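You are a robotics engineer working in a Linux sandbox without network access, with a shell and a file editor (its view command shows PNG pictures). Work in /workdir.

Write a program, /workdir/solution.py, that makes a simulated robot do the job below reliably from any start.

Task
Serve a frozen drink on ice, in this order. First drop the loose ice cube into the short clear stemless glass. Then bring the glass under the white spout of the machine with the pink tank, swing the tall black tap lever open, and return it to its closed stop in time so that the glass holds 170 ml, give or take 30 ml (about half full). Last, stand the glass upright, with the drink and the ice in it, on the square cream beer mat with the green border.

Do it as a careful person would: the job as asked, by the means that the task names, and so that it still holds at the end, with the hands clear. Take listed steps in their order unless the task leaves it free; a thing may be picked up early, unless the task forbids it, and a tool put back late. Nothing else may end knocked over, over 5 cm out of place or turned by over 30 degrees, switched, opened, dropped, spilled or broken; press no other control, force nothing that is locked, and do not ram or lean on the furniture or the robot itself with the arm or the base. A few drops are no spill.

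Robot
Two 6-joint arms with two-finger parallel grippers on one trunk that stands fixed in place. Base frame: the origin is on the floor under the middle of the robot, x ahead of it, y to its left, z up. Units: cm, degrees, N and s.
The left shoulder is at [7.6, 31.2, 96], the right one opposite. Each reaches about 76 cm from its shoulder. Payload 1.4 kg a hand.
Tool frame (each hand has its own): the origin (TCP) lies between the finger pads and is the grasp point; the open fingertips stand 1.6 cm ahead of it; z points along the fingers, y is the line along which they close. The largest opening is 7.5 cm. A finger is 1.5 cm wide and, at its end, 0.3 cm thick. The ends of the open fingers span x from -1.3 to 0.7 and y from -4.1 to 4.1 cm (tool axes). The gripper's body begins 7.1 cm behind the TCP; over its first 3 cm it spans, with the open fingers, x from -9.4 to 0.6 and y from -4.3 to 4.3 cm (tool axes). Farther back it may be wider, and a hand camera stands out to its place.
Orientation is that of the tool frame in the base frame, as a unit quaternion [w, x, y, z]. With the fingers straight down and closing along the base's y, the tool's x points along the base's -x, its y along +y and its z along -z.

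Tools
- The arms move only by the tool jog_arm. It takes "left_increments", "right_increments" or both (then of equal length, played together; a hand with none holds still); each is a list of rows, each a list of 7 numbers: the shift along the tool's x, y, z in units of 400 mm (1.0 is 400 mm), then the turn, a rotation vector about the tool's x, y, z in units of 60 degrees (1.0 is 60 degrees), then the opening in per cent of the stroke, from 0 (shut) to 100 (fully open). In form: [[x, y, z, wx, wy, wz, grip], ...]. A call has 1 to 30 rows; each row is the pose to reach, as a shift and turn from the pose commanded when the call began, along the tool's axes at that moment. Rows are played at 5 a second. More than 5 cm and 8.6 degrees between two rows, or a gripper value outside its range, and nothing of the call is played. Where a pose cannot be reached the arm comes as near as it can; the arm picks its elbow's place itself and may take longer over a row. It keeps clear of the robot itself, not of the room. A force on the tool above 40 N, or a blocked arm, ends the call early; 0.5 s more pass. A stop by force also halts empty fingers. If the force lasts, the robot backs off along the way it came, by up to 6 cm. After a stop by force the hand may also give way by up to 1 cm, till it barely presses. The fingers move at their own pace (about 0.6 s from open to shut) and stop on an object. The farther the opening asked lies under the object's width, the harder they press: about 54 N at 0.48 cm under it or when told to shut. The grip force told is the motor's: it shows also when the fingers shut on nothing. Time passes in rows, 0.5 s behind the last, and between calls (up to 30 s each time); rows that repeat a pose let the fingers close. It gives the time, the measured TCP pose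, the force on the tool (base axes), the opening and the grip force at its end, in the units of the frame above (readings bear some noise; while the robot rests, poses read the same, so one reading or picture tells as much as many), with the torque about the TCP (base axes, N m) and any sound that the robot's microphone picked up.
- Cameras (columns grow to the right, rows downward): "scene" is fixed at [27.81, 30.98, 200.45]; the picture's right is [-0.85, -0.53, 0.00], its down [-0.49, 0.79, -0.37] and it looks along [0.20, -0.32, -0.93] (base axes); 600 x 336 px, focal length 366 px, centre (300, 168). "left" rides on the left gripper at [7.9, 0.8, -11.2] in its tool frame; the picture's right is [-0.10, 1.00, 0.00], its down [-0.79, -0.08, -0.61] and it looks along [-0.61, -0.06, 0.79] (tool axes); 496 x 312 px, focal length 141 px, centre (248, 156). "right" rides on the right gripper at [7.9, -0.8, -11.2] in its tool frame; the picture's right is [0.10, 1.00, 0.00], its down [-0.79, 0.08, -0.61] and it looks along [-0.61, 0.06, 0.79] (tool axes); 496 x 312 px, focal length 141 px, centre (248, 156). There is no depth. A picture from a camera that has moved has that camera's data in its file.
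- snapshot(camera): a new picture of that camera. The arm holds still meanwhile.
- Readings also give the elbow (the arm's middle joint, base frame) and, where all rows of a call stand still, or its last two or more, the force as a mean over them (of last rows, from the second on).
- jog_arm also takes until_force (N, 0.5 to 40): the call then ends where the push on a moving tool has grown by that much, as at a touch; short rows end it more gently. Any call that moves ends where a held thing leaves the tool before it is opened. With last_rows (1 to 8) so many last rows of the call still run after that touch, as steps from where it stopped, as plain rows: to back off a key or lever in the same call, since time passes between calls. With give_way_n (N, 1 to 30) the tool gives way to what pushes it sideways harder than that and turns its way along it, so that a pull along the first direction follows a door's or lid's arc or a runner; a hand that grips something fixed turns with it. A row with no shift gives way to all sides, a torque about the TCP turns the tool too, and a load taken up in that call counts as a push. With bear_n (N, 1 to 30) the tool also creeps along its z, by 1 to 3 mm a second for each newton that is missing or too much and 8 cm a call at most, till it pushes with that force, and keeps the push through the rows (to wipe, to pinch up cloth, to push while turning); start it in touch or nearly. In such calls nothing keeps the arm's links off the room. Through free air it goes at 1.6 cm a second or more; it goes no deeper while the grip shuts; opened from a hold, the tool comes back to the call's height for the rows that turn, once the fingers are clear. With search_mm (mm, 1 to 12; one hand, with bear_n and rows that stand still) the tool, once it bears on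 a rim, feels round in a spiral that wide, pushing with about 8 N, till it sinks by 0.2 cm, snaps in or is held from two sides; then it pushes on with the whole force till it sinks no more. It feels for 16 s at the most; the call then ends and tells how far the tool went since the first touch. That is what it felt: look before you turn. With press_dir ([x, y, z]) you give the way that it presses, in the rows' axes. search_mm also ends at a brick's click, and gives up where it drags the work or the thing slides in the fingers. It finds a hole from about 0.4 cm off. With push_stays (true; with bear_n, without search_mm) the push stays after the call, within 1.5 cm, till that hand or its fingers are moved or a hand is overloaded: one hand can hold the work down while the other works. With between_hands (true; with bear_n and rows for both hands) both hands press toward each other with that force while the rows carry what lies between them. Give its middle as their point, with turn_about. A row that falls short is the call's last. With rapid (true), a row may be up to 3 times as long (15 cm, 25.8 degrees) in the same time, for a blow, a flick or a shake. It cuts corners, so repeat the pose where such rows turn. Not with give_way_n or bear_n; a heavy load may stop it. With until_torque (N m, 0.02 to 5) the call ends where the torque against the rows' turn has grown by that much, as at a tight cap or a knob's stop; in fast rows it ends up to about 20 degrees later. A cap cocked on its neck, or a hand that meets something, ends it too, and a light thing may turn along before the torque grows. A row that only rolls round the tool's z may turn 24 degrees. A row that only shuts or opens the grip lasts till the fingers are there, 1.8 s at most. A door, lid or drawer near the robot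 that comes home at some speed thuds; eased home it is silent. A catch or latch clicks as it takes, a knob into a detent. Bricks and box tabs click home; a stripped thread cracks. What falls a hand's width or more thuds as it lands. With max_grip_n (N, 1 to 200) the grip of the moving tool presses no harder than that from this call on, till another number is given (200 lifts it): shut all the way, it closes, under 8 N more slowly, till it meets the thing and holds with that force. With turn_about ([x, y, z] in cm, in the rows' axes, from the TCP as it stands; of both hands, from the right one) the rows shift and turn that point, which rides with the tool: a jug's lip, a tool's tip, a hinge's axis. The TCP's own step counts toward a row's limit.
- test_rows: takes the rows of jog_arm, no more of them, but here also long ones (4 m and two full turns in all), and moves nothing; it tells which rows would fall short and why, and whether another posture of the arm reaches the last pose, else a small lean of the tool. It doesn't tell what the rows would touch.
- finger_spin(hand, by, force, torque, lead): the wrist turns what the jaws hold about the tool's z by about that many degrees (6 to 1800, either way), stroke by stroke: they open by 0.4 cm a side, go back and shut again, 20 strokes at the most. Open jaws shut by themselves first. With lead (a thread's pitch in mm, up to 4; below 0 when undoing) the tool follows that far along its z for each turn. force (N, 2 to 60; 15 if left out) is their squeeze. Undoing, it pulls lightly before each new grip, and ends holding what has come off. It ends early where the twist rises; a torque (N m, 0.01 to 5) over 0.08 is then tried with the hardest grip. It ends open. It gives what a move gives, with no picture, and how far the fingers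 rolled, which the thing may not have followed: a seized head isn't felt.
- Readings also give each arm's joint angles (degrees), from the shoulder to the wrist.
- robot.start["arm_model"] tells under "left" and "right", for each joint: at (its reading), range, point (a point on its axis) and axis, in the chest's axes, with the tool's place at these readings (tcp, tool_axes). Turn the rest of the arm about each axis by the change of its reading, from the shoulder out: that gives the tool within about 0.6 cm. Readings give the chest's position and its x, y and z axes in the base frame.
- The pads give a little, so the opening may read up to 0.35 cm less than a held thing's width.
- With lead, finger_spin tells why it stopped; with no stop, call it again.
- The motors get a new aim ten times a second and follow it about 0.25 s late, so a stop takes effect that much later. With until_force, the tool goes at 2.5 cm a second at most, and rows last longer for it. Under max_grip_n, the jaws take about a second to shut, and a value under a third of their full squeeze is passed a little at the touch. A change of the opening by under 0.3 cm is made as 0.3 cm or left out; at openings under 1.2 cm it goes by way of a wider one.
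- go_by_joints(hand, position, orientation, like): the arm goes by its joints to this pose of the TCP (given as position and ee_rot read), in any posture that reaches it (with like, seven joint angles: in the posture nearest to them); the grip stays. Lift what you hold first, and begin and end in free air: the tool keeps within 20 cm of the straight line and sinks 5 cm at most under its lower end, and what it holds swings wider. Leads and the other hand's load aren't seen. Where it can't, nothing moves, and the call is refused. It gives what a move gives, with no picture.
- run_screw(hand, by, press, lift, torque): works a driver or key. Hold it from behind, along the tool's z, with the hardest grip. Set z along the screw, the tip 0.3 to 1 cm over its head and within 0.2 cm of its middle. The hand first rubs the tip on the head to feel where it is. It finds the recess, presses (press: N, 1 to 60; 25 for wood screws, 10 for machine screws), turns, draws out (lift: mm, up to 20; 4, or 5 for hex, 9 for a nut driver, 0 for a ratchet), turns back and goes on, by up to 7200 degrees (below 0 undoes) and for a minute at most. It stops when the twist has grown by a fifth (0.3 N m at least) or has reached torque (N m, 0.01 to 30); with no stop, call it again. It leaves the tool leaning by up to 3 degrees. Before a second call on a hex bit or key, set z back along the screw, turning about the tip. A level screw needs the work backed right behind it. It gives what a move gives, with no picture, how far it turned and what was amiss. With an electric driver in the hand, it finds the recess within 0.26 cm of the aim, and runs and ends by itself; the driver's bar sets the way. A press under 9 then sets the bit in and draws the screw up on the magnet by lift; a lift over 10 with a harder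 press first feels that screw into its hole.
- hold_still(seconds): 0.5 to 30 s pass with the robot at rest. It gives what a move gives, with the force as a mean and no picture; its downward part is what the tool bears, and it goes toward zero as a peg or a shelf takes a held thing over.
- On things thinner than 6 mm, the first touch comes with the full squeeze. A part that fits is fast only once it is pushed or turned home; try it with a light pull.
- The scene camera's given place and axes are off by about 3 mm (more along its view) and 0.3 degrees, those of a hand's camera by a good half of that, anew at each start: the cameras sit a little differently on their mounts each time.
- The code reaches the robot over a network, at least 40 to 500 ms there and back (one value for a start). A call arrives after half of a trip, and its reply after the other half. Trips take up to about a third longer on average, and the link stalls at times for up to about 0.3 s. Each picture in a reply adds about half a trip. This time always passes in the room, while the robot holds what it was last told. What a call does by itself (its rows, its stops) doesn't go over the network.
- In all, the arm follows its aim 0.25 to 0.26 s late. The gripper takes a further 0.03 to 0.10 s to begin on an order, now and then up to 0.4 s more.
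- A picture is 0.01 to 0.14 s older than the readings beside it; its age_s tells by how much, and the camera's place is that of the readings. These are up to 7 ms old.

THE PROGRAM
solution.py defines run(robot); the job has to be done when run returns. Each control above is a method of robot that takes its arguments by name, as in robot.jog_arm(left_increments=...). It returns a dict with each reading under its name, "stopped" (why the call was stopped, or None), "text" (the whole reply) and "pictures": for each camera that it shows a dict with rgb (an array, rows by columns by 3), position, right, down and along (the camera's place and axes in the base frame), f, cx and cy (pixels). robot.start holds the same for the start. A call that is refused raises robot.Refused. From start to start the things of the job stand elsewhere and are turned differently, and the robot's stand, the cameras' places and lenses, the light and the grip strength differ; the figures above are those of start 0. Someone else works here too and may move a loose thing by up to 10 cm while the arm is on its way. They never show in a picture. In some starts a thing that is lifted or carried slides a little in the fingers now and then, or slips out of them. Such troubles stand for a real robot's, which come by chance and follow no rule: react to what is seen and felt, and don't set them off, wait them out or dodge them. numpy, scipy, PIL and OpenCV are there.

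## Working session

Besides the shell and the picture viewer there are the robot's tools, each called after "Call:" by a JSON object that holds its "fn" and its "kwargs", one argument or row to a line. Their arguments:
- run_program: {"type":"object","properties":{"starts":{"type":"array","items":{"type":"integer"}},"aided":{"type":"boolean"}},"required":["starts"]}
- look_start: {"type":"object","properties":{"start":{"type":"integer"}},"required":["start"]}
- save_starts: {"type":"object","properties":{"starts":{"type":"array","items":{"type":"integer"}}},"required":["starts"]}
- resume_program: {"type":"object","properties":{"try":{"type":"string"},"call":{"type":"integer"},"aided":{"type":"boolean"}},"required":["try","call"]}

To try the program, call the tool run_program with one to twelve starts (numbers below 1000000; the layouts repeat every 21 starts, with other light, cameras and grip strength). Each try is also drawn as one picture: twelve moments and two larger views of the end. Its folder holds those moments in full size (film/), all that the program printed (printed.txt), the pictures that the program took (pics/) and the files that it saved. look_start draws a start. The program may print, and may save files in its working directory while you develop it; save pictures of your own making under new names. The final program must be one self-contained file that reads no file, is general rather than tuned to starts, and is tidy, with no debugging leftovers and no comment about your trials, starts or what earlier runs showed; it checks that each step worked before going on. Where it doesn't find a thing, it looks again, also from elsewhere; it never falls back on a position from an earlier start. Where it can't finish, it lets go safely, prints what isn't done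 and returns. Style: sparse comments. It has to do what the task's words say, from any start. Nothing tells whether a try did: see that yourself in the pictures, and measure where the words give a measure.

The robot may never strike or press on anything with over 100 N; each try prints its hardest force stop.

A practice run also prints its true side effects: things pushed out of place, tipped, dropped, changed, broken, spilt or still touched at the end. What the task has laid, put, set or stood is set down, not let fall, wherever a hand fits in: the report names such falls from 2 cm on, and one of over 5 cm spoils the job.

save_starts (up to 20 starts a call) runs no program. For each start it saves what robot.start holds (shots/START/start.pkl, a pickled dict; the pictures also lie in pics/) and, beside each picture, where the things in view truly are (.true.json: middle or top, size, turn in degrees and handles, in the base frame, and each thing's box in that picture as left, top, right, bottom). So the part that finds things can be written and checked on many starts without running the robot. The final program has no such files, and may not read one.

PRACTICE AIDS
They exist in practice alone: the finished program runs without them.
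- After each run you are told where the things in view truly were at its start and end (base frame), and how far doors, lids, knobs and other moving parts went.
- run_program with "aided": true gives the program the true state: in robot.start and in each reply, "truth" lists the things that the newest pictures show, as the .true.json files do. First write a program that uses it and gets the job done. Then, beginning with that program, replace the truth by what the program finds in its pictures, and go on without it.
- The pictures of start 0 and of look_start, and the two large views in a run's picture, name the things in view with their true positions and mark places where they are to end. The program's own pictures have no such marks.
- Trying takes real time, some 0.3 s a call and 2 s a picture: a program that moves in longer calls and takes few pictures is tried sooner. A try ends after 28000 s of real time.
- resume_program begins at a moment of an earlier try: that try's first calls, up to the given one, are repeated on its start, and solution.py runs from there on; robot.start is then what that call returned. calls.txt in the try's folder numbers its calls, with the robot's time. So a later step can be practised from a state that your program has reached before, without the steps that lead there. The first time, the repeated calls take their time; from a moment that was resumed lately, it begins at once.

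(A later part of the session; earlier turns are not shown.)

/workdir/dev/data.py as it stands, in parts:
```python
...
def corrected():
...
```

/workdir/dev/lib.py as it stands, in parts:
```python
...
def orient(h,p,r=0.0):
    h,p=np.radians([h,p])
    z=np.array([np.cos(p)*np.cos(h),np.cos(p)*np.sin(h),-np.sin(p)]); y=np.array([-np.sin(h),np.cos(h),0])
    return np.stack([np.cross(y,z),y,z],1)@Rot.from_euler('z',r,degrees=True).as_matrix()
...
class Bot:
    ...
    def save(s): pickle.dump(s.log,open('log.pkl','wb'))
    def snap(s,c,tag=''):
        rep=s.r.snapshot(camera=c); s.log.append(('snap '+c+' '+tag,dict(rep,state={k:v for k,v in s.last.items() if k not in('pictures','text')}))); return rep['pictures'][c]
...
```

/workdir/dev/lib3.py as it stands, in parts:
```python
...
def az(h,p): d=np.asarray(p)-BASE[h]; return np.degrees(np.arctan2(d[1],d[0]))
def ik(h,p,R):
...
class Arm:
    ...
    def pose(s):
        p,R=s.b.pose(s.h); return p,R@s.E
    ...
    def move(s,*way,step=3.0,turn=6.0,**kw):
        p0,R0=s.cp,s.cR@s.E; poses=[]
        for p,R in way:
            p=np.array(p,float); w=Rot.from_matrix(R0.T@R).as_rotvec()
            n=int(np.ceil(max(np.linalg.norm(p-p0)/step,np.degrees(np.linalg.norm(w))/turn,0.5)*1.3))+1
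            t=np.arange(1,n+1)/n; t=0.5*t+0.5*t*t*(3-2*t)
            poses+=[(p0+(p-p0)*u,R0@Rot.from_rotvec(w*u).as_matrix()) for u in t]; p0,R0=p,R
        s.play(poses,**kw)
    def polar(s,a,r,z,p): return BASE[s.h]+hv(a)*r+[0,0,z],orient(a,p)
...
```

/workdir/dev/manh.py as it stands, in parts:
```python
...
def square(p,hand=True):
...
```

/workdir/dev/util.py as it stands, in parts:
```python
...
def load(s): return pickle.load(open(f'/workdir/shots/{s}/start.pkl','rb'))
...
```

Call:
{"fn": "resume_program", "kwargs": {
  "try": "009_start47",
  "call": 13,
  "aided": true
}}

```text
start 47: the program ran to its end; ended at 32 s after 11 calls; force stops 0; side effects: none; picture: runs/010_start47/film.png
truly, at the start (base frame, cm): ice cube middle [62.7, 31.4, 91.2], turned -81.0 degrees; juice glass middle [65.2, -4.3, 94.6], turned 149.0 degrees; beer mat middle [57.5, 22.4, 90.1], turned -73.0 degrees; wine valve stopper middle [56.0, 41.1, 91.5], turned 90.0 degrees; finished riesling bottle middle [55.0, 50.0, 105.1], turned -90.0 degrees; wine valve stopper middle [66.0, 41.1, 91.5], turned 90.0 degrees; tongs middle [55.5, 70.3, 91.5], turned 100.0 degrees; cup cabinet top drawer middle [63.5, -60.0, 69.2], slid to 0.0 (shut 0.0, open 38.0); frozen drink tap middle [59.2, -24.0, 126.5], turned to -0.0 degrees (shut 0.0, open 35.0); mixer cabinet left door middle [48.9, 33.7, 47.0], turned to 0.0 degrees (shut 0.0, open 100.0)
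truly, at the end (base frame, cm): ice cube middle [52.7, 30.8, 91.2], turned -77.0 degrees; juice glass middle [65.2, -4.3, 94.6], turned 149.0 degrees; beer mat middle [57.5, 22.4, 90.1], turned -73.0 degrees; wine valve stopper middle [56.0, 41.1, 91.5], turned 90.0 degrees; wine valve stopper middle [66.0, 41.1, 91.5], turned 90.0 degrees; finished riesling bottle middle [55.0, 50.0, 105.1], turned -90.0 degrees; frozen drink tap middle [59.2, -24.0, 126.5], turned to -0.0 degrees (shut 0.0, open 35.0); wine vacuum pump middle [88.8, 23.0, 111.0], turned -90.0 degrees; glass froster middle [87.3, 49.1, 104.3], turned -90.0 degrees; ice crusher crank middle [84.0, 60.4, 107.2], turned to -0.0 degrees (shut 0.0, open 360.0); soda carbonator middle [87.8, 5.1, 108.0], turned -90.0 degrees; soda carbonator head middle [83.4, 5.1, 120.9], slid to 0.12 (shut 0.0, open 4.0); wine vacuum pump head middle [85.4, 23.0, 130.2], slid to 0.02 (shut 0.0, open 4.0)
truly, parts that move: cup cabinet top drawer slides from 0 (shut) to 380 (open) mm: 0 at the start, 0 to 0 on the way, 0 at the end; frozen drink tap turns from 0 (shut) to 35 (open) degrees: -0 at the start, -0 to -0 on the way, -0 at the end; mixer cabinet left door turns from 0 (shut) to 100 (open) degrees: 0 at the start, 0 to 0 on the way, 0 at the end; wine vacuum pump head slides from 0 (shut) to 40 (open) mm: 0.2 at the start, 0.2 to 0.2 on the way, 0.2 at the end; soda carbonator head slides from 0 (shut) to 40 (open) mm: 1.2 at the start, 1.2 to 1.2 on the way, 1.2 at the end; ice crusher crank turns from 0 (shut) to 360 (open) degrees: -0 at the start, -0 to -0 on the way, -0 at the end; ice crusher drawer slides from 0 (shut) to 85 (open) mm: 0 at the start, 0 to 0 on the way, 0 at the end
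  look left a [ 1.98 -8.7   2.27]
  look left a [ 1.6  -0.94  2.28]
  look left a [ 1.79 -1.69  2.45]
[60.03, 31.28, 95.36] [-1.2, 59.7, 0.0, 21.3, 74.5, 91.0, 1.9]
  look left b [ 1.91 -4.04  2.73]
[60.01, 31.28, 95.34] [-1.2, 59.7, 0.0, 21.4, 74.4, 91.0, 1.9]
  look left b [ 1.95 -3.94  2.55]
[60.0, 31.28, 95.35] [-1.2, 59.7, 0.0, 21.4, 74.4, 91.0, 1.9]
  look left b [ 1.88 -3.92  2.55]
```

```bash
cd /workdir; cat runs/010_start47/calls.txt | tail -11; python3 - <<'E'
import pickle,sys
sys.path.insert(0,'dev')
from lib import *
log=pickle.load(open('runs/010_start47/log.pkl','rb'))
for tag,rep in log:
    if tag.startswith('snap left'):
        p=rep['pictures']['left']; print(tag,np.array(p['position']),np.array(p['along']),p.get('age_s'),rep['text'][:200])
    elif 'clock' in rep: print(tag,rep['clock'],rep['left_contact_force'],rep['left_torque'])
E
cat > solution.py <<'E'
import sys; sys.path.insert(0,'/workdir/dev')
from lib3 import *
def run(robot):
    b=Bot(robot); L=Arm(b,'left')
    L.E=Rot.from_rotvec([1.5,-4,2.3],degrees=True).as_matrix()
    def ring(tag):
        o=[]
        for i in range(4):
            p=b.snap('left'); P,R=b.pose('left'); o.append(Rot.from_matrix(R.T@square(p)[0]@R).as_rotvec(degrees=True)[1])
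        print('RING',tag,np.array(o))
    A=(np.array([54.7,31.2,102.2]),orient(2,60)); B=(np.array([60.2,31.3,96.6]),orient(2,60)); C=L.polar(0,34,108,45); Dd=(np.array([47.6,24,106]),orient(-8,28))
    try:
        for step in (3.0,1.5):
            for n,X in(('B',B),('A',A),('C',C),('D',Dd),('A',A)):
                L.move(X,step=step,turn=2*step); ring(f'{n} {step}')
    finally: b.save()
E
```

```text
14 23.4 s snapshot
15 23.7 s snapshot
16 24.1 s snapshot
17 24.4 s snapshot
18 25.5 s hold_still
19 25.6 s snapshot
20 27.9 s hold_still
21 28.0 s snapshot
22 31.3 s hold_still
23 31.3 s snapshot
24 31.6 s snapshot
start 23.3 [-2.3, -0.3, -0.5] [0.0, 0.1, 0.03]
snap left a [ 47.74  31.37 103.12] [ 0.89 -0.01 -0.46] 0.053 taken
snap left a [ 47.98  31.37 101.77] [ 0.87 -0.01 -0.49] 0.042 taken
snap left a [ 48.03  31.39 102.48] [ 0.88 -0.01 -0.47] 0.038 taken
hold 25.5 [7.4, 1.0, 1.1] [0.0, 0.06, 0.03]
snap left b [ 48.13  31.41 102.24] [ 0.88 -0.01 -0.47] 0.033 taken
hold 27.9 [8.7, 0.3, 0.2] [0.0, 0.09, 0.01]
snap left b [ 48.13  31.41 102.25] [ 0.88 -0.01 -0.47] 0.044 taken
hold 31.3 [7.1, -0.3, 0.4] [-0.02, 0.12, 0.02]
snap left b [ 48.12  31.41 102.26] [ 0.88 -0.01 -0.47] 0.033 taken
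```

Call:
{"fn": "resume_program", "kwargs": {
  "try": "009_start47",
  "call": 12
}}

```text
start 47: the program ran to its end; ended at 59 s after 50 calls; force stops 0; side effects: none; picture: runs/011_start47/film.png
truly, at the start (base frame, cm): ice cube middle [62.7, 31.4, 91.2], turned -81.0 degrees; juice glass middle [65.2, -4.3, 94.6], turned 149.0 degrees; beer mat middle [57.5, 22.4, 90.1], turned -73.0 degrees; wine valve stopper middle [56.0, 41.1, 91.5], turned 90.0 degrees; finished riesling bottle middle [55.0, 50.0, 105.1], turned -90.0 degrees; wine valve stopper middle [66.0, 41.1, 91.5], turned 90.0 degrees; tongs middle [55.5, 70.3, 91.5], turned 100.0 degrees; cup cabinet top drawer middle [63.5, -60.0, 69.2], slid to 0.0 (shut 0.0, open 38.0); frozen drink tap middle [59.2, -24.0, 126.5], turned to -0.0 degrees (shut 0.0, open 35.0); mixer cabinet left door middle [48.9, 33.7, 47.0], turned to 0.0 degrees (shut 0.0, open 100.0)
truly, at the end (base frame, cm): ice cube middle [52.7, 30.8, 91.2], turned -77.0 degrees; juice glass middle [65.2, -4.3, 94.6], turned 149.0 degrees; beer mat middle [57.5, 22.4, 90.1], turned -73.0 degrees; wine valve stopper middle [56.0, 41.1, 91.5], turned 90.0 degrees; wine valve stopper middle [66.0, 41.1, 91.5], turned 90.0 degrees; finished riesling bottle middle [55.0, 50.0, 105.1], turned -90.0 degrees; frozen drink tap middle [59.2, -24.0, 126.5], turned to -0.0 degrees (shut 0.0, open 35.0); wine vacuum pump middle [88.8, 23.0, 111.0], turned -90.0 degrees; tongs middle [55.5, 70.3, 91.5], turned 100.0 degrees; glass froster middle [87.3, 49.1, 104.3], turned -90.0 degrees; ice crusher crank middle [84.0, 60.4, 107.2], turned to -0.0 degrees (shut 0.0, open 360.0); wine vacuum pump head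 middle [85.4, 23.0, 130.2], slid to 0.02 (shut 0.0, open 4.0); soda carbonator head middle [83.4, 5.1, 120.9], slid to 0.12 (shut 0.0, open 4.0)
truly, parts that move: cup cabinet top drawer slides from 0 (shut) to 380 (open) mm: 0 at the start, 0 to 0 on the way, 0 at the end; frozen drink tap turns from 0 (shut) to 35 (open) degrees: -0 at the start, -0 to -0 on the way, -0 at the end; mixer cabinet left door turns from 0 (shut) to 100 (open) degrees: 0 at the start, 0 to 0 on the way, 0 at the end; wine vacuum pump head slides from 0 (shut) to 40 (open) mm: 0.2 at the start, 0.2 to 0.2 on the way, 0.2 at the end; soda carbonator head slides from 0 (shut) to 40 (open) mm: 1.2 at the start, 1.2 to 1.2 on the way, 1.2 at the end; ice crusher crank turns from 0 (shut) to 360 (open) degrees: -0 at the start, -0 to -0 on the way, -0 at the end; ice crusher drawer slides from 0 (shut) to 85 (open) mm: 0 at the start, 0 to 0 on the way, 0 at the end; glass froster frost button slides from 0 (shut) to 3 (open) mm: -0 at the start, -0 to -0 on the way, -0 at the end
left [59.59 31.25 95.55] [ 4.11 66.21  0.07] delta [-0.61 -0.05 -1.05] [-0.62  2.21 -0.17] w 7.5
RING B 3.0 [-9.51  1.43  5.71 -9.84]
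left [ 55.08  31.17 101.49] [ 4.81 64.21 -0.04] delta [ 0.38 -0.03 -0.71] [ 0.08  0.22 -0.29] w 7.5
RING A 3.0 [0.59 2.04 3.02 2.27]
left [ 40.23  30.14 106.75] [ 3.21 51.34 -0.88] delta [ 0.23  0.14 -1.25] [ 0.51  2.33 -0.41] w 7.5
RING C 3.0 [-3.94 -4.05 -4.07 -4.18]
left [ 47.73  24.14 105.87] [-5.08 33.14 -1.68] delta [ 0.13  0.14 -0.13] [ 0.47  1.12 -0.44] w 7.5
RING D 3.0 [-3.99 -3.97 -4.04 -3.95]
left [ 54.79  31.03 102.2 ] [ 4.62 64.43  0.13] delta [ 0.09 -0.17  0.  ] [-0.12  0.43 -0.12] w 7.5
RING A 3.0 [-4.72 -4.16 -4.06 -3.95]
left [59.58 31.17 95.41] [ 4.72 66.54  0.19] delta [-0.62 -0.13 -1.19] [-0.01  2.54 -0.05] w 7.5
RING B 1.5 [-10.32  -1.3    2.23 -10.21]
left [ 54.98  31.13 101.25] [ 4.61 64.56  0.13] delta [ 0.28 -0.07 -0.95] [-0.12  0.57 -0.11] w 7.5
RING A 1.5 [5.18 4.32 2.34 0.49]
left [ 40.45  30.21 107.57] [ 3.32 50.14 -0.59] delta [ 0.45  0.21 -0.43] [ 0.61  1.13 -0.12] w 7.5
RING C 1.5 [-4.33 -4.28 -4.26 -4.04]
left [ 47.74  24.17 105.83] [-4.98 32.88 -1.73] delta [ 0.14  0.17 -0.17] [ 0.57  0.86 -0.48] w 7.5
RING D 1.5 [-3.98 -3.85 -4.07 -4.11]
left [ 54.89  31.05 102.16] [ 4.7  64.43 -0.01] delta [ 0.19 -0.15 -0.04] [-0.03  0.44 -0.25] w 7.5
RING A 1.5 [-4.09 -3.91 -3.95 -3.99]
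```

```bash
cd /workdir; cat > solution.py <<'E'
import sys; sys.path.insert(0,'/workdir/dev')
from lib3 import *
import lib3,cv2,io,contextlib
def run(robot):
    b=Bot(robot); out=[]
    for h,a in(('left',75),('right',-75)):
        A=Arm(b,h)
        with contextlib.redirect_stdout(io.StringIO()):
          A.move(A.polar(az(h,A.cp),30,104,70),A.polar(a,34,104,60))
          for p,z in((62,94),(42,93),(20,99)):
            o=[]
            for D in(47,49,50,50.6,51.2):
                r=min(np.arange(40,80,0.05),key=lambda r:abs((ik(h,*A.polar(a,r,z,p)) if ik(h,*A.polar(a,r,z,p)) is not None else [99]*6)[5]-D))
                A.move(A.polar(a,r-3,z+4,p),A.polar(a,r,z,p))
                P=[robot.snapshot(camera=h)['pictures'][h] for i in range(3)]
                G=[cv2.GaussianBlur(q['rgb'].astype(np.float32).mean(2)[:130],(0,0),1) for q in P]
                sh=max(abs(cv2.phaseCorrelate(G[i],G[j])[0][1]) for i,j in((0,1),(1,2),(0,2)))
                o.append('r%.1f e%.0f %.1f/%.2f'%(r,b.last[h+'_joint angles'][3],sh,np.ptp([q['position'][2] for q in P])))
            out.append(f'{h} {p} '+' | '.join(o))
            A.move(A.polar(a,40,104,50))
    print('\n'.join(out))
E
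```

```text
(no output)
```

Call:
{"fn": "run_program", "kwargs": {
  "starts": [47,51]
}}

```text
start 47: the program ran to its end; ended at 116 s after 128 calls; force stops 0; side effects: none; picture: runs/012_start47/film.png
truly, at the start (base frame, cm): ice cube middle [62.7, 31.4, 91.2], turned -81.0 degrees; juice glass middle [65.2, -4.3, 94.6], turned 149.0 degrees; beer mat middle [57.5, 22.4, 90.1], turned -73.0 degrees; wine valve stopper middle [56.0, 41.1, 91.5], turned 90.0 degrees; finished riesling bottle middle [55.0, 50.0, 105.1], turned -90.0 degrees; wine valve stopper middle [66.0, 41.1, 91.5], turned 90.0 degrees; tongs middle [55.5, 70.3, 91.5], turned 100.0 degrees; cup cabinet top drawer middle [63.5, -60.0, 69.2], slid to 0.0 (shut 0.0, open 38.0); frozen drink tap middle [59.2, -24.0, 126.5], turned to -0.0 degrees (shut 0.0, open 35.0); mixer cabinet left door middle [48.9, 33.7, 47.0], turned to 0.0 degrees (shut 0.0, open 100.0)
truly, at the end (base frame, cm): ice cube middle [62.7, 31.4, 91.2], turned -81.0 degrees; juice glass middle [65.2, -4.3, 94.6], turned 149.0 degrees; beer mat middle [57.5, 22.4, 90.1], turned -73.0 degrees; finished riesling bottle middle [55.0, 50.0, 105.1], turned -90.0 degrees
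truly, parts that move: cup cabinet top drawer slides from 0 (shut) to 380 (open) mm: 0 at the start, 0 to 0 on the way, 0 at the end; frozen drink tap turns from 0 (shut) to 35 (open) degrees: -0 at the start, -0 to -0 on the way, -0 at the end; mixer cabinet left door turns from 0 (shut) to 100 (open) degrees: 0 at the start, 0 to 0 on the way, 0 at the end; glasswasher start button slides from 0 (shut) to 2 (open) mm: -0 at the start, -0 to -0 on the way, -0 at the end; ice machine lid turns from 0 (shut) to 88 (open) degrees: -0 at the start, -0 to -0 on the way, -0 at the end
left 62 r51.3 e63 0.5/0.00 | r53.5 e51 0.5/0.00 | r54.6 e43 0.5/0.00 | r55.3 e37 0.5/0.00 | r55.9 e28 0.5/0.01
left 42 r61.0 e62 0.5/0.00 | r63.1 e51 0.5/0.01 | r64.2 e42 0.5/0.01 | r64.8 e37 0.5/0.02 | r65.4 e26 0.5/0.01
left 20 r67.5 e63 0.5/0.01 | r69.6 e51 0.5/0.01 | r70.7 e43 0.5/0.00 | r71.3 e37 0.5/0.02 | r71.9 e28 0.5/0.01
right 62 r51.3 e64 0.5/0.00 | r53.5 e52 0.5/0.01 | r54.6 e43 0.5/0.00 | r55.3 e38 0.5/0.00 | r55.9 e30 0.5/0.01
right 42 r61.0 e63 0.5/0.00 | r63.1 e51 0.5/0.02 | r64.2 e42 0.5/0.01 | r64.8 e37 0.5/0.01 | r65.4 e29 0.5/0.03
right 20 r67.5 e64 0.5/0.01 | r69.6 e52 0.5/0.02 | r70.7 e43 0.5/0.01 | r71.3 e38 0.5/0.01 | r71.9 e29 0.5/0.04

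start 51: the program ran to its end; ended at 166 s after 128 calls; force stops 0; side effects: none; picture: runs/012_start51/film.png
truly, at the start (base frame, cm): ice cube middle [57.7, 38.3, 91.2], turned -94.0 degrees; juice glass middle [56.2, 0.1, 94.6], turned -133.0 degrees; beer mat middle [57.7, 13.9, 90.1], turned -36.0 degrees; wine valve stopper middle [56.0, 46.7, 91.5], turned 90.0 degrees; finished riesling bottle middle [55.0, 55.0, 105.1], turned -90.0 degrees; tongs middle [55.5, 75.3, 91.5], turned 100.0 degrees; frozen drink machine chill switch middle [66.3, -26.5, 109.4], turned to -20.0 degrees (shut -20.0, open 20.0); wine valve stopper middle [66.0, 46.7, 91.5], turned 90.0 degrees; lid middle [55.0, 55.0, 119.5], turned -90.0 degrees; cup cabinet top drawer middle [63.5, -55.0, 69.2], slid to 0.0 (shut 0.0, open 38.0); frozen drink tap middle [59.2, -19.0, 126.5], turned to -0.0 degrees (shut 0.0, open 35.0)
truly, at the end (base frame, cm): ice cube middle [57.7, 38.3, 91.2], turned -94.0 degrees; juice glass middle [56.2, 0.1, 94.6], turned -133.0 degrees; beer mat middle [57.7, 13.9, 90.1], turned -36.0 degrees; finished riesling bottle middle [55.0, 55.0, 105.1], turned -90.0 degrees; tongs middle [55.5, 75.3, 91.5], turned 100.0 degrees; lid middle [55.0, 55.0, 119.5], turned -90.0 degrees
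truly, parts that move: frozen drink machine chill switch turns from -20 (shut) to 20 (open) degrees: -20 at the start, -20 to -20 on the way, -20 at the end; cup cabinet top drawer slides from 0 (shut) to 380 (open) mm: 0 at the start, 0 to 0 on the way, 0 at the end; frozen drink tap turns from 0 (shut) to 35 (open) degrees: -0 at the start, -0 to -0 on the way, -0 at the end; ice machine lid turns from 0 (shut) to 88 (open) degrees: -0 at the start, -0 to -0 on the way, -0 at the end
left 62 r51.3 e64 0.5/0.00 | r53.5 e52 0.5/0.00 | r54.6 e45 0.5/0.00 | r55.3 e37 0.5/0.02 | r55.9 e32 0.5/0.01
left 42 r61.0 e62 0.5/0.00 | r63.1 e51 0.5/0.01 | r64.2 e43 0.5/0.00 | r64.8 e39 0.5/0.00 | r65.4 e27 0.6/0.01
left 20 r67.5 e64 0.5/0.01 | r69.6 e52 0.5/0.01 | r70.7 e42 0.5/0.00 | r71.3 e39 0.6/0.06 | r71.9 e27 0.6/0.01
right 62 r51.3 e64 0.5/0.00 | r53.5 e52 0.5/0.00 | r54.6 e43 0.5/0.00 | r55.3 e38 0.5/0.00 | r55.9 e29 0.5/0.00
right 42 r61.0 e63 0.5/0.00 | r63.1 e51 0.5/0.01 | r64.2 e43 0.5/0.00 | r64.8 e36 0.5/0.00 | r65.4 e28 0.5/0.00
right 20 r67.5 e64 0.5/0.01 | r69.6 e51 0.5/0.03 | r70.7 e42 0.5/0.00 | r71.3 e38 0.5/0.00 | r71.9 e27 0.5/0.00
```

```bash
cd /workdir/dev; cat > see.py <<'E'
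import cv2
import numpy as np
from scipy.interpolate import PchipInterpolator
from scipy.spatial.transform import Rotation

COUNTER = 90.0
EDGE = 46.0
TRAY = 3.0
ICE = 2.4
MAT = 9.4
GLASS_HEIGHT = 9.2
GLASS_FLOOR = 0.4
GLASS_RADIUS = PchipInterpolator([0, 0.6, 1.5, 2.5, 3.5, 5, 6.5, 8, 9.2],
                                 [2.05, 2.55, 3.17, 3.56, 3.78, 3.77, 3.54, 3.25, 3.08])
UP = np.array([0.0, 0.0, 1.0])


def unit(v):
    return v / (np.linalg.norm(v, axis=-1, keepdims=True) + 1e-9)


def level_dir(heading):
    a = np.radians(heading)
    return np.stack([np.cos(a), np.sin(a), 0 * a], -1)


def span(half, step):
    n = round(half / step)
    return np.arange(-n, n + 1) * step


def grid(*axes):
    return np.stack(np.meshgrid(*axes, indexing='ij'), -1).reshape(-1, len(axes)).astype(float)


class View:
    """A picture with its camera's place and axes."""

    def __init__(self, picture):
        self.rgb = picture['rgb'].astype(np.float32)
        self.eye = np.array(picture['position'], float)
        self.axes = np.array([picture['right'], picture['down'], picture['along']], float)
        self.f = picture['f']
        self.centre = np.array([picture['cx'], picture['cy']]) - 0.5

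    def project(self, points):
        d = (points - self.eye) @ self.axes.T
        return self.centre + self.f * d[..., :2] / np.maximum(d[..., 2:], 0.01)

    def rays(self, pixels):
        return (pixels - self.centre) / self.f @ self.axes[:2] + self.axes[2]

    def sample(self, image, points):
        uv = np.clip(self.project(points), -9, 9999).astype(np.float32)
        return cv2.remap(image, uv[..., 0], uv[..., 1], cv2.INTER_LINEAR)

    def match(self, field, model, poses):
        """How well the model's outline lies on the field's edges (1 or 2 fold), for each pose."""
        image, fold = field
        scores = []
        for i in range(0, len(poses), 3000):
            points, normals, weights = model(self.eye, poses[i:i + 3000])
            n = normals @ self.axes[0] + 1j * (normals @ self.axes[1])
            n = (n / (abs(n) + 1e-9)) ** fold
            seen = self.sample(image, points)
            scores.append(((seen[..., 0] * n.real + seen[..., 1] * n.imag) * weights).sum(1) / weights.sum(1))
        return np.concatenate(scores)

    def refine(self, field, model, pose, stages):
        """Grid searches about the pose; each stage is (half, step) along the sight, across it, up, in yaw."""
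        sight = unit(pose[:3] - self.eye)
        across = unit(np.cross(UP, sight))
        basis = np.eye(4)
        basis[:3, :3] = sight, across, np.cross(sight, across)
        for stage in stages:
            poses = pose + grid(*[span(*s) for s in stage]) @ basis[:len(stage), :len(pose)]
            scores = self.match(field, model, poses)
            pose = poses[scores.argmax()]
        return pose, scores.max()


def step_field(image, floor):
    """Edges that fall off outward; a slope of `floor` a pixel counts half."""
    image = cv2.GaussianBlur(image, (0, 0), 0.8)
    g = -np.dstack([cv2.Sobel(image, -1, 1, 0), cv2.Sobel(image, -1, 0, 1)]) / 8
    return g / (np.linalg.norm(g, axis=2, keepdims=True) + floor), 1


def line_field(rgb, bright=0.7):
    """Thin lines, dark ones above all."""
    g = cv2.GaussianBlur(np.sqrt(rgb.mean(2) + 4), (0, 0), 0.9)
    xx, yy, xy = (cv2.Sobel(g, -1, i, j) for i, j in ((2, 0), (0, 2), (1, 1)))
    size = np.hypot(xx - yy, 2 * xy)
    dark = np.clip((xx + yy) / (size + 1e-6), -1, 1)
    gain = np.where(dark > 0, dark, bright * dark) / (size + 2 * np.percentile(size, 30))
    return np.dstack([(xx - yy) * gain, 2 * xy * gain]).astype(np.float32), 2


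def yawed(points, poses):
    c, s = np.cos(np.radians(poses[:, 3:4])), np.sin(np.radians(poses[:, 3:4]))
    x, y, z = points.T
    return np.stack([c * x - s * y, s * x + c * y, z + 0 * c], -1)


def cube_outline(eye, poses):
    faces = [(a * np.eye(3)[i], b * np.eye(3)[(i + 1) % 3]) for i in range(3) for a in (-1, 1) for b in (-1, 1)]
    a, b = np.repeat(np.array(faces), 3, 0).transpose(1, 0, 2)
    along = np.cross(a, b)
    local = (a + b) * (ICE / 2 - 0.04) + along * np.tile([-0.7, 0, 0.7], 12)[:, None]
    points = poses[:, None, :3] + yawed(local, poses)
    sight = unit(points - eye)
    a, b, along = (yawed(v, poses) for v in (a, b, along))
    normals = np.cross(sight, along)
    normals *= np.sign((normals * (a + b)).sum(-1, keepdims=True))
    on_outline = (sight * a).sum(-1) * (sight * b).sum(-1) < 0
    return points, normals, on_outline * np.linalg.norm(normals, axis=-1)


def mat_outline(eye, poses):
    out = np.repeat(level_dir(np.arange(4) * 90.0), 9, 0)
    along = np.cross(UP, out)
    points = poses[:, None, :3] + yawed(out * MAT / 2 + along * np.tile(span(4, 1), 4)[:, None], poses)
    normals = np.cross(points - eye, yawed(along, poses))
    return points, normals, np.ones(points.shape[:2])


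def glass_outline(eye, poses):
    z = np.r_[np.linspace(0.15, 1.5, 6), np.linspace(1.9, 9.0, 20)]
    r, slope = GLASS_RADIUS(z), GLASS_RADIUS(z, 1)
    d = eye - poses
    cos = (r - slope * (z - d[:, 2:])) / np.hypot(d[:, :1], d[:, 1:2])
    parts = []
    for side in (1, -1):
        a = np.arctan2(d[:, 1:2], d[:, :1]) + side * np.arccos(np.clip(cos, -1, 1))
        out = level_dir(np.degrees(a))
        wall = out * r[:, None] + UP * z[:, None]
        length = np.minimum(np.linalg.norm(np.gradient(wall, axis=1), axis=2), 1.5)
        parts.append((wall, out - UP * slope[:, None], length * (abs(cos) < 1)))
    out = level_dir(np.arange(0, 360, 10.0))
    for height, weight in ((GLASS_HEIGHT - 0.05, 0.35), (0.35, 0.1)):
        ring = np.tile(out * GLASS_RADIUS(round(height)) + UP * height, (len(d), 1, 1))
        parts.append((ring, np.cross(ring - d[:, None], np.cross(UP, out)), np.full(ring.shape[:2], weight)))
    points, normals, weights = (np.concatenate(p, 1) for p in zip(*parts))
    return points + poses[:, None], normals, weights


def counter_grid(step, height, near=None, radius=12.0):
    if near is None:
        return grid(np.arange(EDGE - 1, EDGE + 33, step), np.arange(-28, 52, step), [COUNTER + height])
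    places = grid(near[0] + span(radius, step), near[1] + span(radius, step), [COUNTER + height])
    return places[places[:, 0] > EDGE - 1.5]


def peaks(places, scores, count, apart):
    found = []
    scores = scores.copy()
    for _ in range(count):
        best = scores.argmax()
        found.append(places[best])
        scores[np.linalg.norm(places[:, :2] - places[best, :2], axis=1) < apart] = -np.inf
    return found


def disc(view, image, places, radius, count=12):
    """The image's values on a circle about each place, square to the line of sight."""
    sight = unit(places - view.eye)
    across = unit(np.cross(UP, sight))
    a = np.linspace(0, 2 * np.pi, count, endpoint=False)[:, None]
    ring = across[:, None] * np.cos(a) + np.cross(sight, across)[:, None] * np.sin(a)
    return view.sample(image, places[:, None] + radius * ring)


def iciness(view):
    r, _, b = np.log(view.rgb + 10).transpose(2, 0, 1)
    return b + cv2.GaussianBlur(b - r, (0, 0), 0.8)


def find_ice(view, near=None, radius=12.0):
    image = iciness(view)
    smooth = cv2.GaussianBlur(image, (0, 0), 1.0)
    places = counter_grid(0.35, ICE / 2, near, radius)
    inside = np.hstack([disc(view, smooth, places, 0.85, 8), disc(view, smooth, places, 0.3, 4)])
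    around = disc(view, smooth, places, 2.4, 16)
    contrast = np.percentile(inside, 20, 1) - np.percentile(around, 75, 1)
    contrast[(around == 0).sum(1) > 3] = -1
    field = step_field(image, 0.02)
    found = []
    for place in peaks(places, contrast, 5, 2.5):
        pose, score = view.refine(field, cube_outline, np.r_[place, 0], [
            [(1.5, 1.5), (0.6, 0.15), (0.6, 0.15), (45, 9)],
            [(1.6, 0.4), (0.1, 0.05), (0.1, 0.05), (9, 3)]])
        found.append((score, pose))
    return sorted(found, key=lambda f: -f[0])
E
cat > ev.py <<'E'
import sys; sys.path.insert(0,'/workdir/dev')
from data import *
import see,time
from see import View
D=corrected()
def tr(s,n): return np.array(s['T'][n]['centre'],float)
def plane(v,p,z): return v.eye+(p[:3]-v.eye)*(z-v.eye[2])/(p[2]-v.eye[2])
E
cat > /tmp/t.py <<'E'
from ev import *
for tag in('lsurvey','lice1','lice2','ssurvey','rsurvey','lmat'):
  print(tag)
  for k,S in D.items():
    s=S[tag]; v=View(s['v']); t0=time.time(); F=see.find_ice(v); c=tr(s,'ice cube')
    hit=[i for i,f in enumerate(F) if np.linalg.norm(plane(v,f[1],91.2)-c)<3]
    oth=[f for i,f in enumerate(F) if i not in hit]
    o='%.2f@%s'%(oth[0][0],oth[0][1][:2].round())
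    if hit:
        sc,p=F[hit[0]]; print(' ',k,'%.2f'%sc,o,'3d',p[:3]-c,'plane',(plane(v,p,91.2)-c)[:2],'yaw %.0f'%((p[3]-s['T']['ice cube']['yaw']+45)%90-45))
    else: print(' ',k,'miss',o)
print(time.time()-t0)
E
PYTHONPATH=/workdir/dev python3 /tmp/t.py
```

```text
Traceback (most recent call last):
  File "/tmp/t.py", line 1, in <module>
    from ev import *
  File "/workdir/dev/ev.py", line 2, in <module>
    from data import *
  File "/workdir/dev/data.py", line 11, in <module>
    from manh import square,turned
  File "/workdir/dev/manh.py", line 1, in <module>
    from util import *
  File "/workdir/dev/util.py", line 1, in <module>
    import cv2,numpy as np,json,pickle
ModuleNotFoundError: No module named 'cv2'
```

```bash
cd /workdir/dev; echo $PYTHONPATH; cp /tmp/t.py t.py; python3 t.py
```

```text
lsurvey
  42 0.84 0.63@[63. 41.] 3d [ 0.72  0.7  -1.34] plane [-0.31  0.47] yaw -2
  43 0.89 0.70@[78. 29.] 3d [ 3.46 -0.21 -1.76] plane [ 0.89 -0.12] yaw 1
  44 0.91 0.79@[50. 35.] 3d [ 2.33 -0.04 -2.41] plane [0.05 0.59] yaw -2
  45 0.93 0.73@[60. 39.] 3d [ 1.38 -0.83 -1.43] plane [ 0.23 -0.43] yaw -1
  46 0.91 0.68@[63. 45.] 3d [ 2.56  0.39 -2.1 ] plane [-0.37 -0.03] yaw -1
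  47 0.87 0.71@[59. 44.] 3d [ 2.15  1.08 -1.94] plane [-0.6   0.34] yaw -3
  48 0.92 0.80@[59. 29.] 3d [ 1.74 -0.62 -1.8 ] plane [-0.13  0.22] yaw 0
  49 0.92 0.75@[60. 40.] 3d [ 1.92  0.42 -2.55] plane [-0.46  0.46] yaw -3
  50 0.92 0.78@[55. 39.] 3d [ 0.15 -0.02  0.17] plane [ 0.3  -0.03] yaw 1
  51 0.91 0.73@[81. 16.] 3d [ 1.88  1.24 -2.2 ] plane [-0.69 -0.18] yaw -2
  52 0.93 0.78@[63. 45.] 3d [ 1.2  -0.78 -0.63] plane [ 0.65 -0.7 ] yaw 1
  53 0.92 0.77@[53. 39.] 3d [ 1.09 -0.21 -1.07] plane [ 0.08 -0.1 ] yaw 3
lice1
  42 0.85 0.68@[65. 40.] 3d [ 0.44  0.41 -0.77] plane [-0.38  0.51] yaw -11
  43 0.90 0.71@[79. 29.] 3d [ 1.55 -0.13 -0.43] plane [ 0.95 -0.01] yaw -2
  44 0.90 0.72@[51. 35.] 3d [ 2.15 -0.04 -1.92] plane [0.15 0.64] yaw -2
  45 0.93 0.68@[63.  5.] 3d [ 1.03 -0.55 -0.6 ] plane [ 0.39 -0.3 ] yaw 2
  46 0.91 0.68@[63. 46.] 3d [ 1.42 -0.01 -1.37] plane [-0.22  0.12] yaw 2
  47 0.89 0.83@[58. 42.] 3d [ 1.88  0.08 -2.14] plane [-0.62  0.11] yaw 0
  48 0.93 0.77@[59. 30.] 3d [ 1.39 -0.42 -1.49] plane [-0.11  0.25] yaw 0
  49 0.91 0.75@[50. 40.] 3d [ 1.55  0.02 -1.84] plane [-0.39  0.45] yaw 0
  50 0.92 0.76@[56. 40.] 3d [ 0.87  0.04 -0.46] plane [0.37 0.16] yaw 1
  51 0.91 0.76@[59. 49.] 3d [ 1.72 -0.03 -1.6 ] plane [-0.02 -0.22] yaw 1
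  52 0.93 0.76@[69. 22.] 3d [ 1.13 -0.8  -0.19] plane [ 0.92 -0.73] yaw 1
  53 0.92 0.72@[65. 41.] 3d [ 1.01 -0.11 -0.71] plane [0.23 0.1 ] yaw 3
lice2
  42 0.84 0.67@[57. -6.] 3d [ 0.4   0.46 -0.72] plane [-0.37  0.55] yaw -8
  43 0.90 0.66@[ 72. -15.] 3d [ 1.94 -0.06 -0.04] plane [ 1.85 -0.05] yaw 1
  44 0.91 0.63@[63. 37.] 3d [ 1.22  0.23 -0.99] plane [0.18 0.59] yaw -2
  45 0.93 0.71@[64. -0.] 3d [ 1.02 -0.6  -0.6 ] plane [ 0.37 -0.33] yaw -1
  46 0.92 0.62@[63. 46.] 3d [ 1.15 -0.16 -1.1 ] plane [-0.23 -0.02] yaw 2
  47 miss 0.66@[59. 31.]
  48 0.93 0.70@[62. 12.] 3d [ 0.86 -0.34 -1.03] plane [-0.16  0.14] yaw 0
  49 0.92 0.74@[67. 17.] 3d [ 1.56  0.06 -1.84] plane [-0.36  0.48] yaw 0
  50 0.92 0.69@[63. -5.] 3d [ 0.54 -0.04 -0.3 ] plane [0.21 0.05] yaw 1
  51 0.91 0.77@[82. 50.] 3d [ 1.34 -0.02 -1.21] plane [ 0.04 -0.14] yaw -2
  52 0.92 0.71@[77. -0.] 3d [ 0.71 -0.67 -0.17] plane [ 0.41 -0.6 ] yaw -3
  53 0.92 0.66@[ 57. -10.] 3d [ 0.88 -0.03 -0.68] plane [0.14 0.17] yaw 0
ssurvey
  42 miss 0.68@[78. 20.]
  43 0.89 0.72@[62. 24.] 3d [-0.03 -2.91 -2.5 ] plane [-0.05 -0.22] yaw 1
  44 0.84 0.66@[76. 17.] 3d [-0.88 -2.07 -1.75] plane [-0.04 -0.19] yaw 1
  45 miss 0.87@[65. 38.]
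  46 0.59 0.51@[48. 13.] 3d [-0.97 -2.14 -2.39] plane [-0.18  0.63] yaw 5
  47 0.60 0.67@[ 63. -25.] 3d [-0.16  1.94 -2.7 ] plane [-0.41  0.64] yaw -3
  48 0.41 0.73@[80.  7.] 3d [-1.94 -3.21 -1.55] plane [-1.03 -1.28] yaw 21
  49 0.89 0.60@[76. 11.] 3d [-1.07 -2.84 -2.47] plane [-0.28  0.12] yaw 0
  50 miss 0.87@[62. 38.]
  51 miss 0.67@[47. 45.]
  52 miss 0.69@[ 67. -23.]
  53 miss 0.80@[59.  9.]
rsurvey
  42 0.68 0.72@[63. 45.] 3d [-1.17 -1.88  1.13] plane [-0.36  0.27] yaw 22
  43 0.88 0.76@[60.  9.] 3d [ 3.22  4.64 -1.31] plane [1.32 2.41] yaw -2
  44 0.88 0.81@[58. 14.] 3d [ 1.29  1.85 -0.65] plane [0.69 0.89] yaw 4
  45 0.91 0.84@[62.  2.] 3d [ 1.74  3.43 -1.81] plane [0.25 0.72] yaw -7
  46 0.86 0.80@[73. 16.] 3d [ 1.07  2.45 -0.66] plane [0.18 1.15] yaw 20
  47 0.89 0.67@[ 71. -13.] 3d [ 1.61  2.16 -1.3 ] plane [-0.22 -0.64] yaw -12
  48 0.89 0.74@[69. 32.] 3d [ 1.08  0.51 -0.9 ] plane [ 0.13 -0.63] yaw -9
  49 0.88 0.73@[69. 45.] 3d [ 1.41  2.2  -1.46] plane [ 0.05 -0.29] yaw 0
  50 0.91 0.80@[65. 42.] 3d [ 1.81  3.59 -1.44] plane [0.59 1.13] yaw 1
  51 0.86 0.72@[61.  2.] 3d [0.44 0.7  0.38] plane [0.9  1.62] yaw -8
  52 0.91 0.72@[73. 53.] 3d [ 2.06  3.95 -1.5 ] plane [0.72 1.47] yaw -2
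  53 0.90 0.71@[73. 46.] 3d [ 1.88  2.39 -1.6 ] plane [ 0.31 -0.25] yaw 0
lmat
  42 miss 0.59@[57. -6.]
  43 miss 0.89@[76. 23.]
  44 miss 0.61@[73. 36.]
  45 miss 0.66@[61.  0.]
  46 miss 0.50@[ 71. -11.]
  47 miss 0.85@[70. 32.]
  48 miss 0.58@[78. 30.]
  49 miss 0.71@[62. 18.]
  50 miss 0.63@[64. 39.]
  51 miss 0.60@[57. 16.]
  52 miss 0.65@[77. -7.]
  53 miss 0.60@[80. 42.]
0.293184757232666
```

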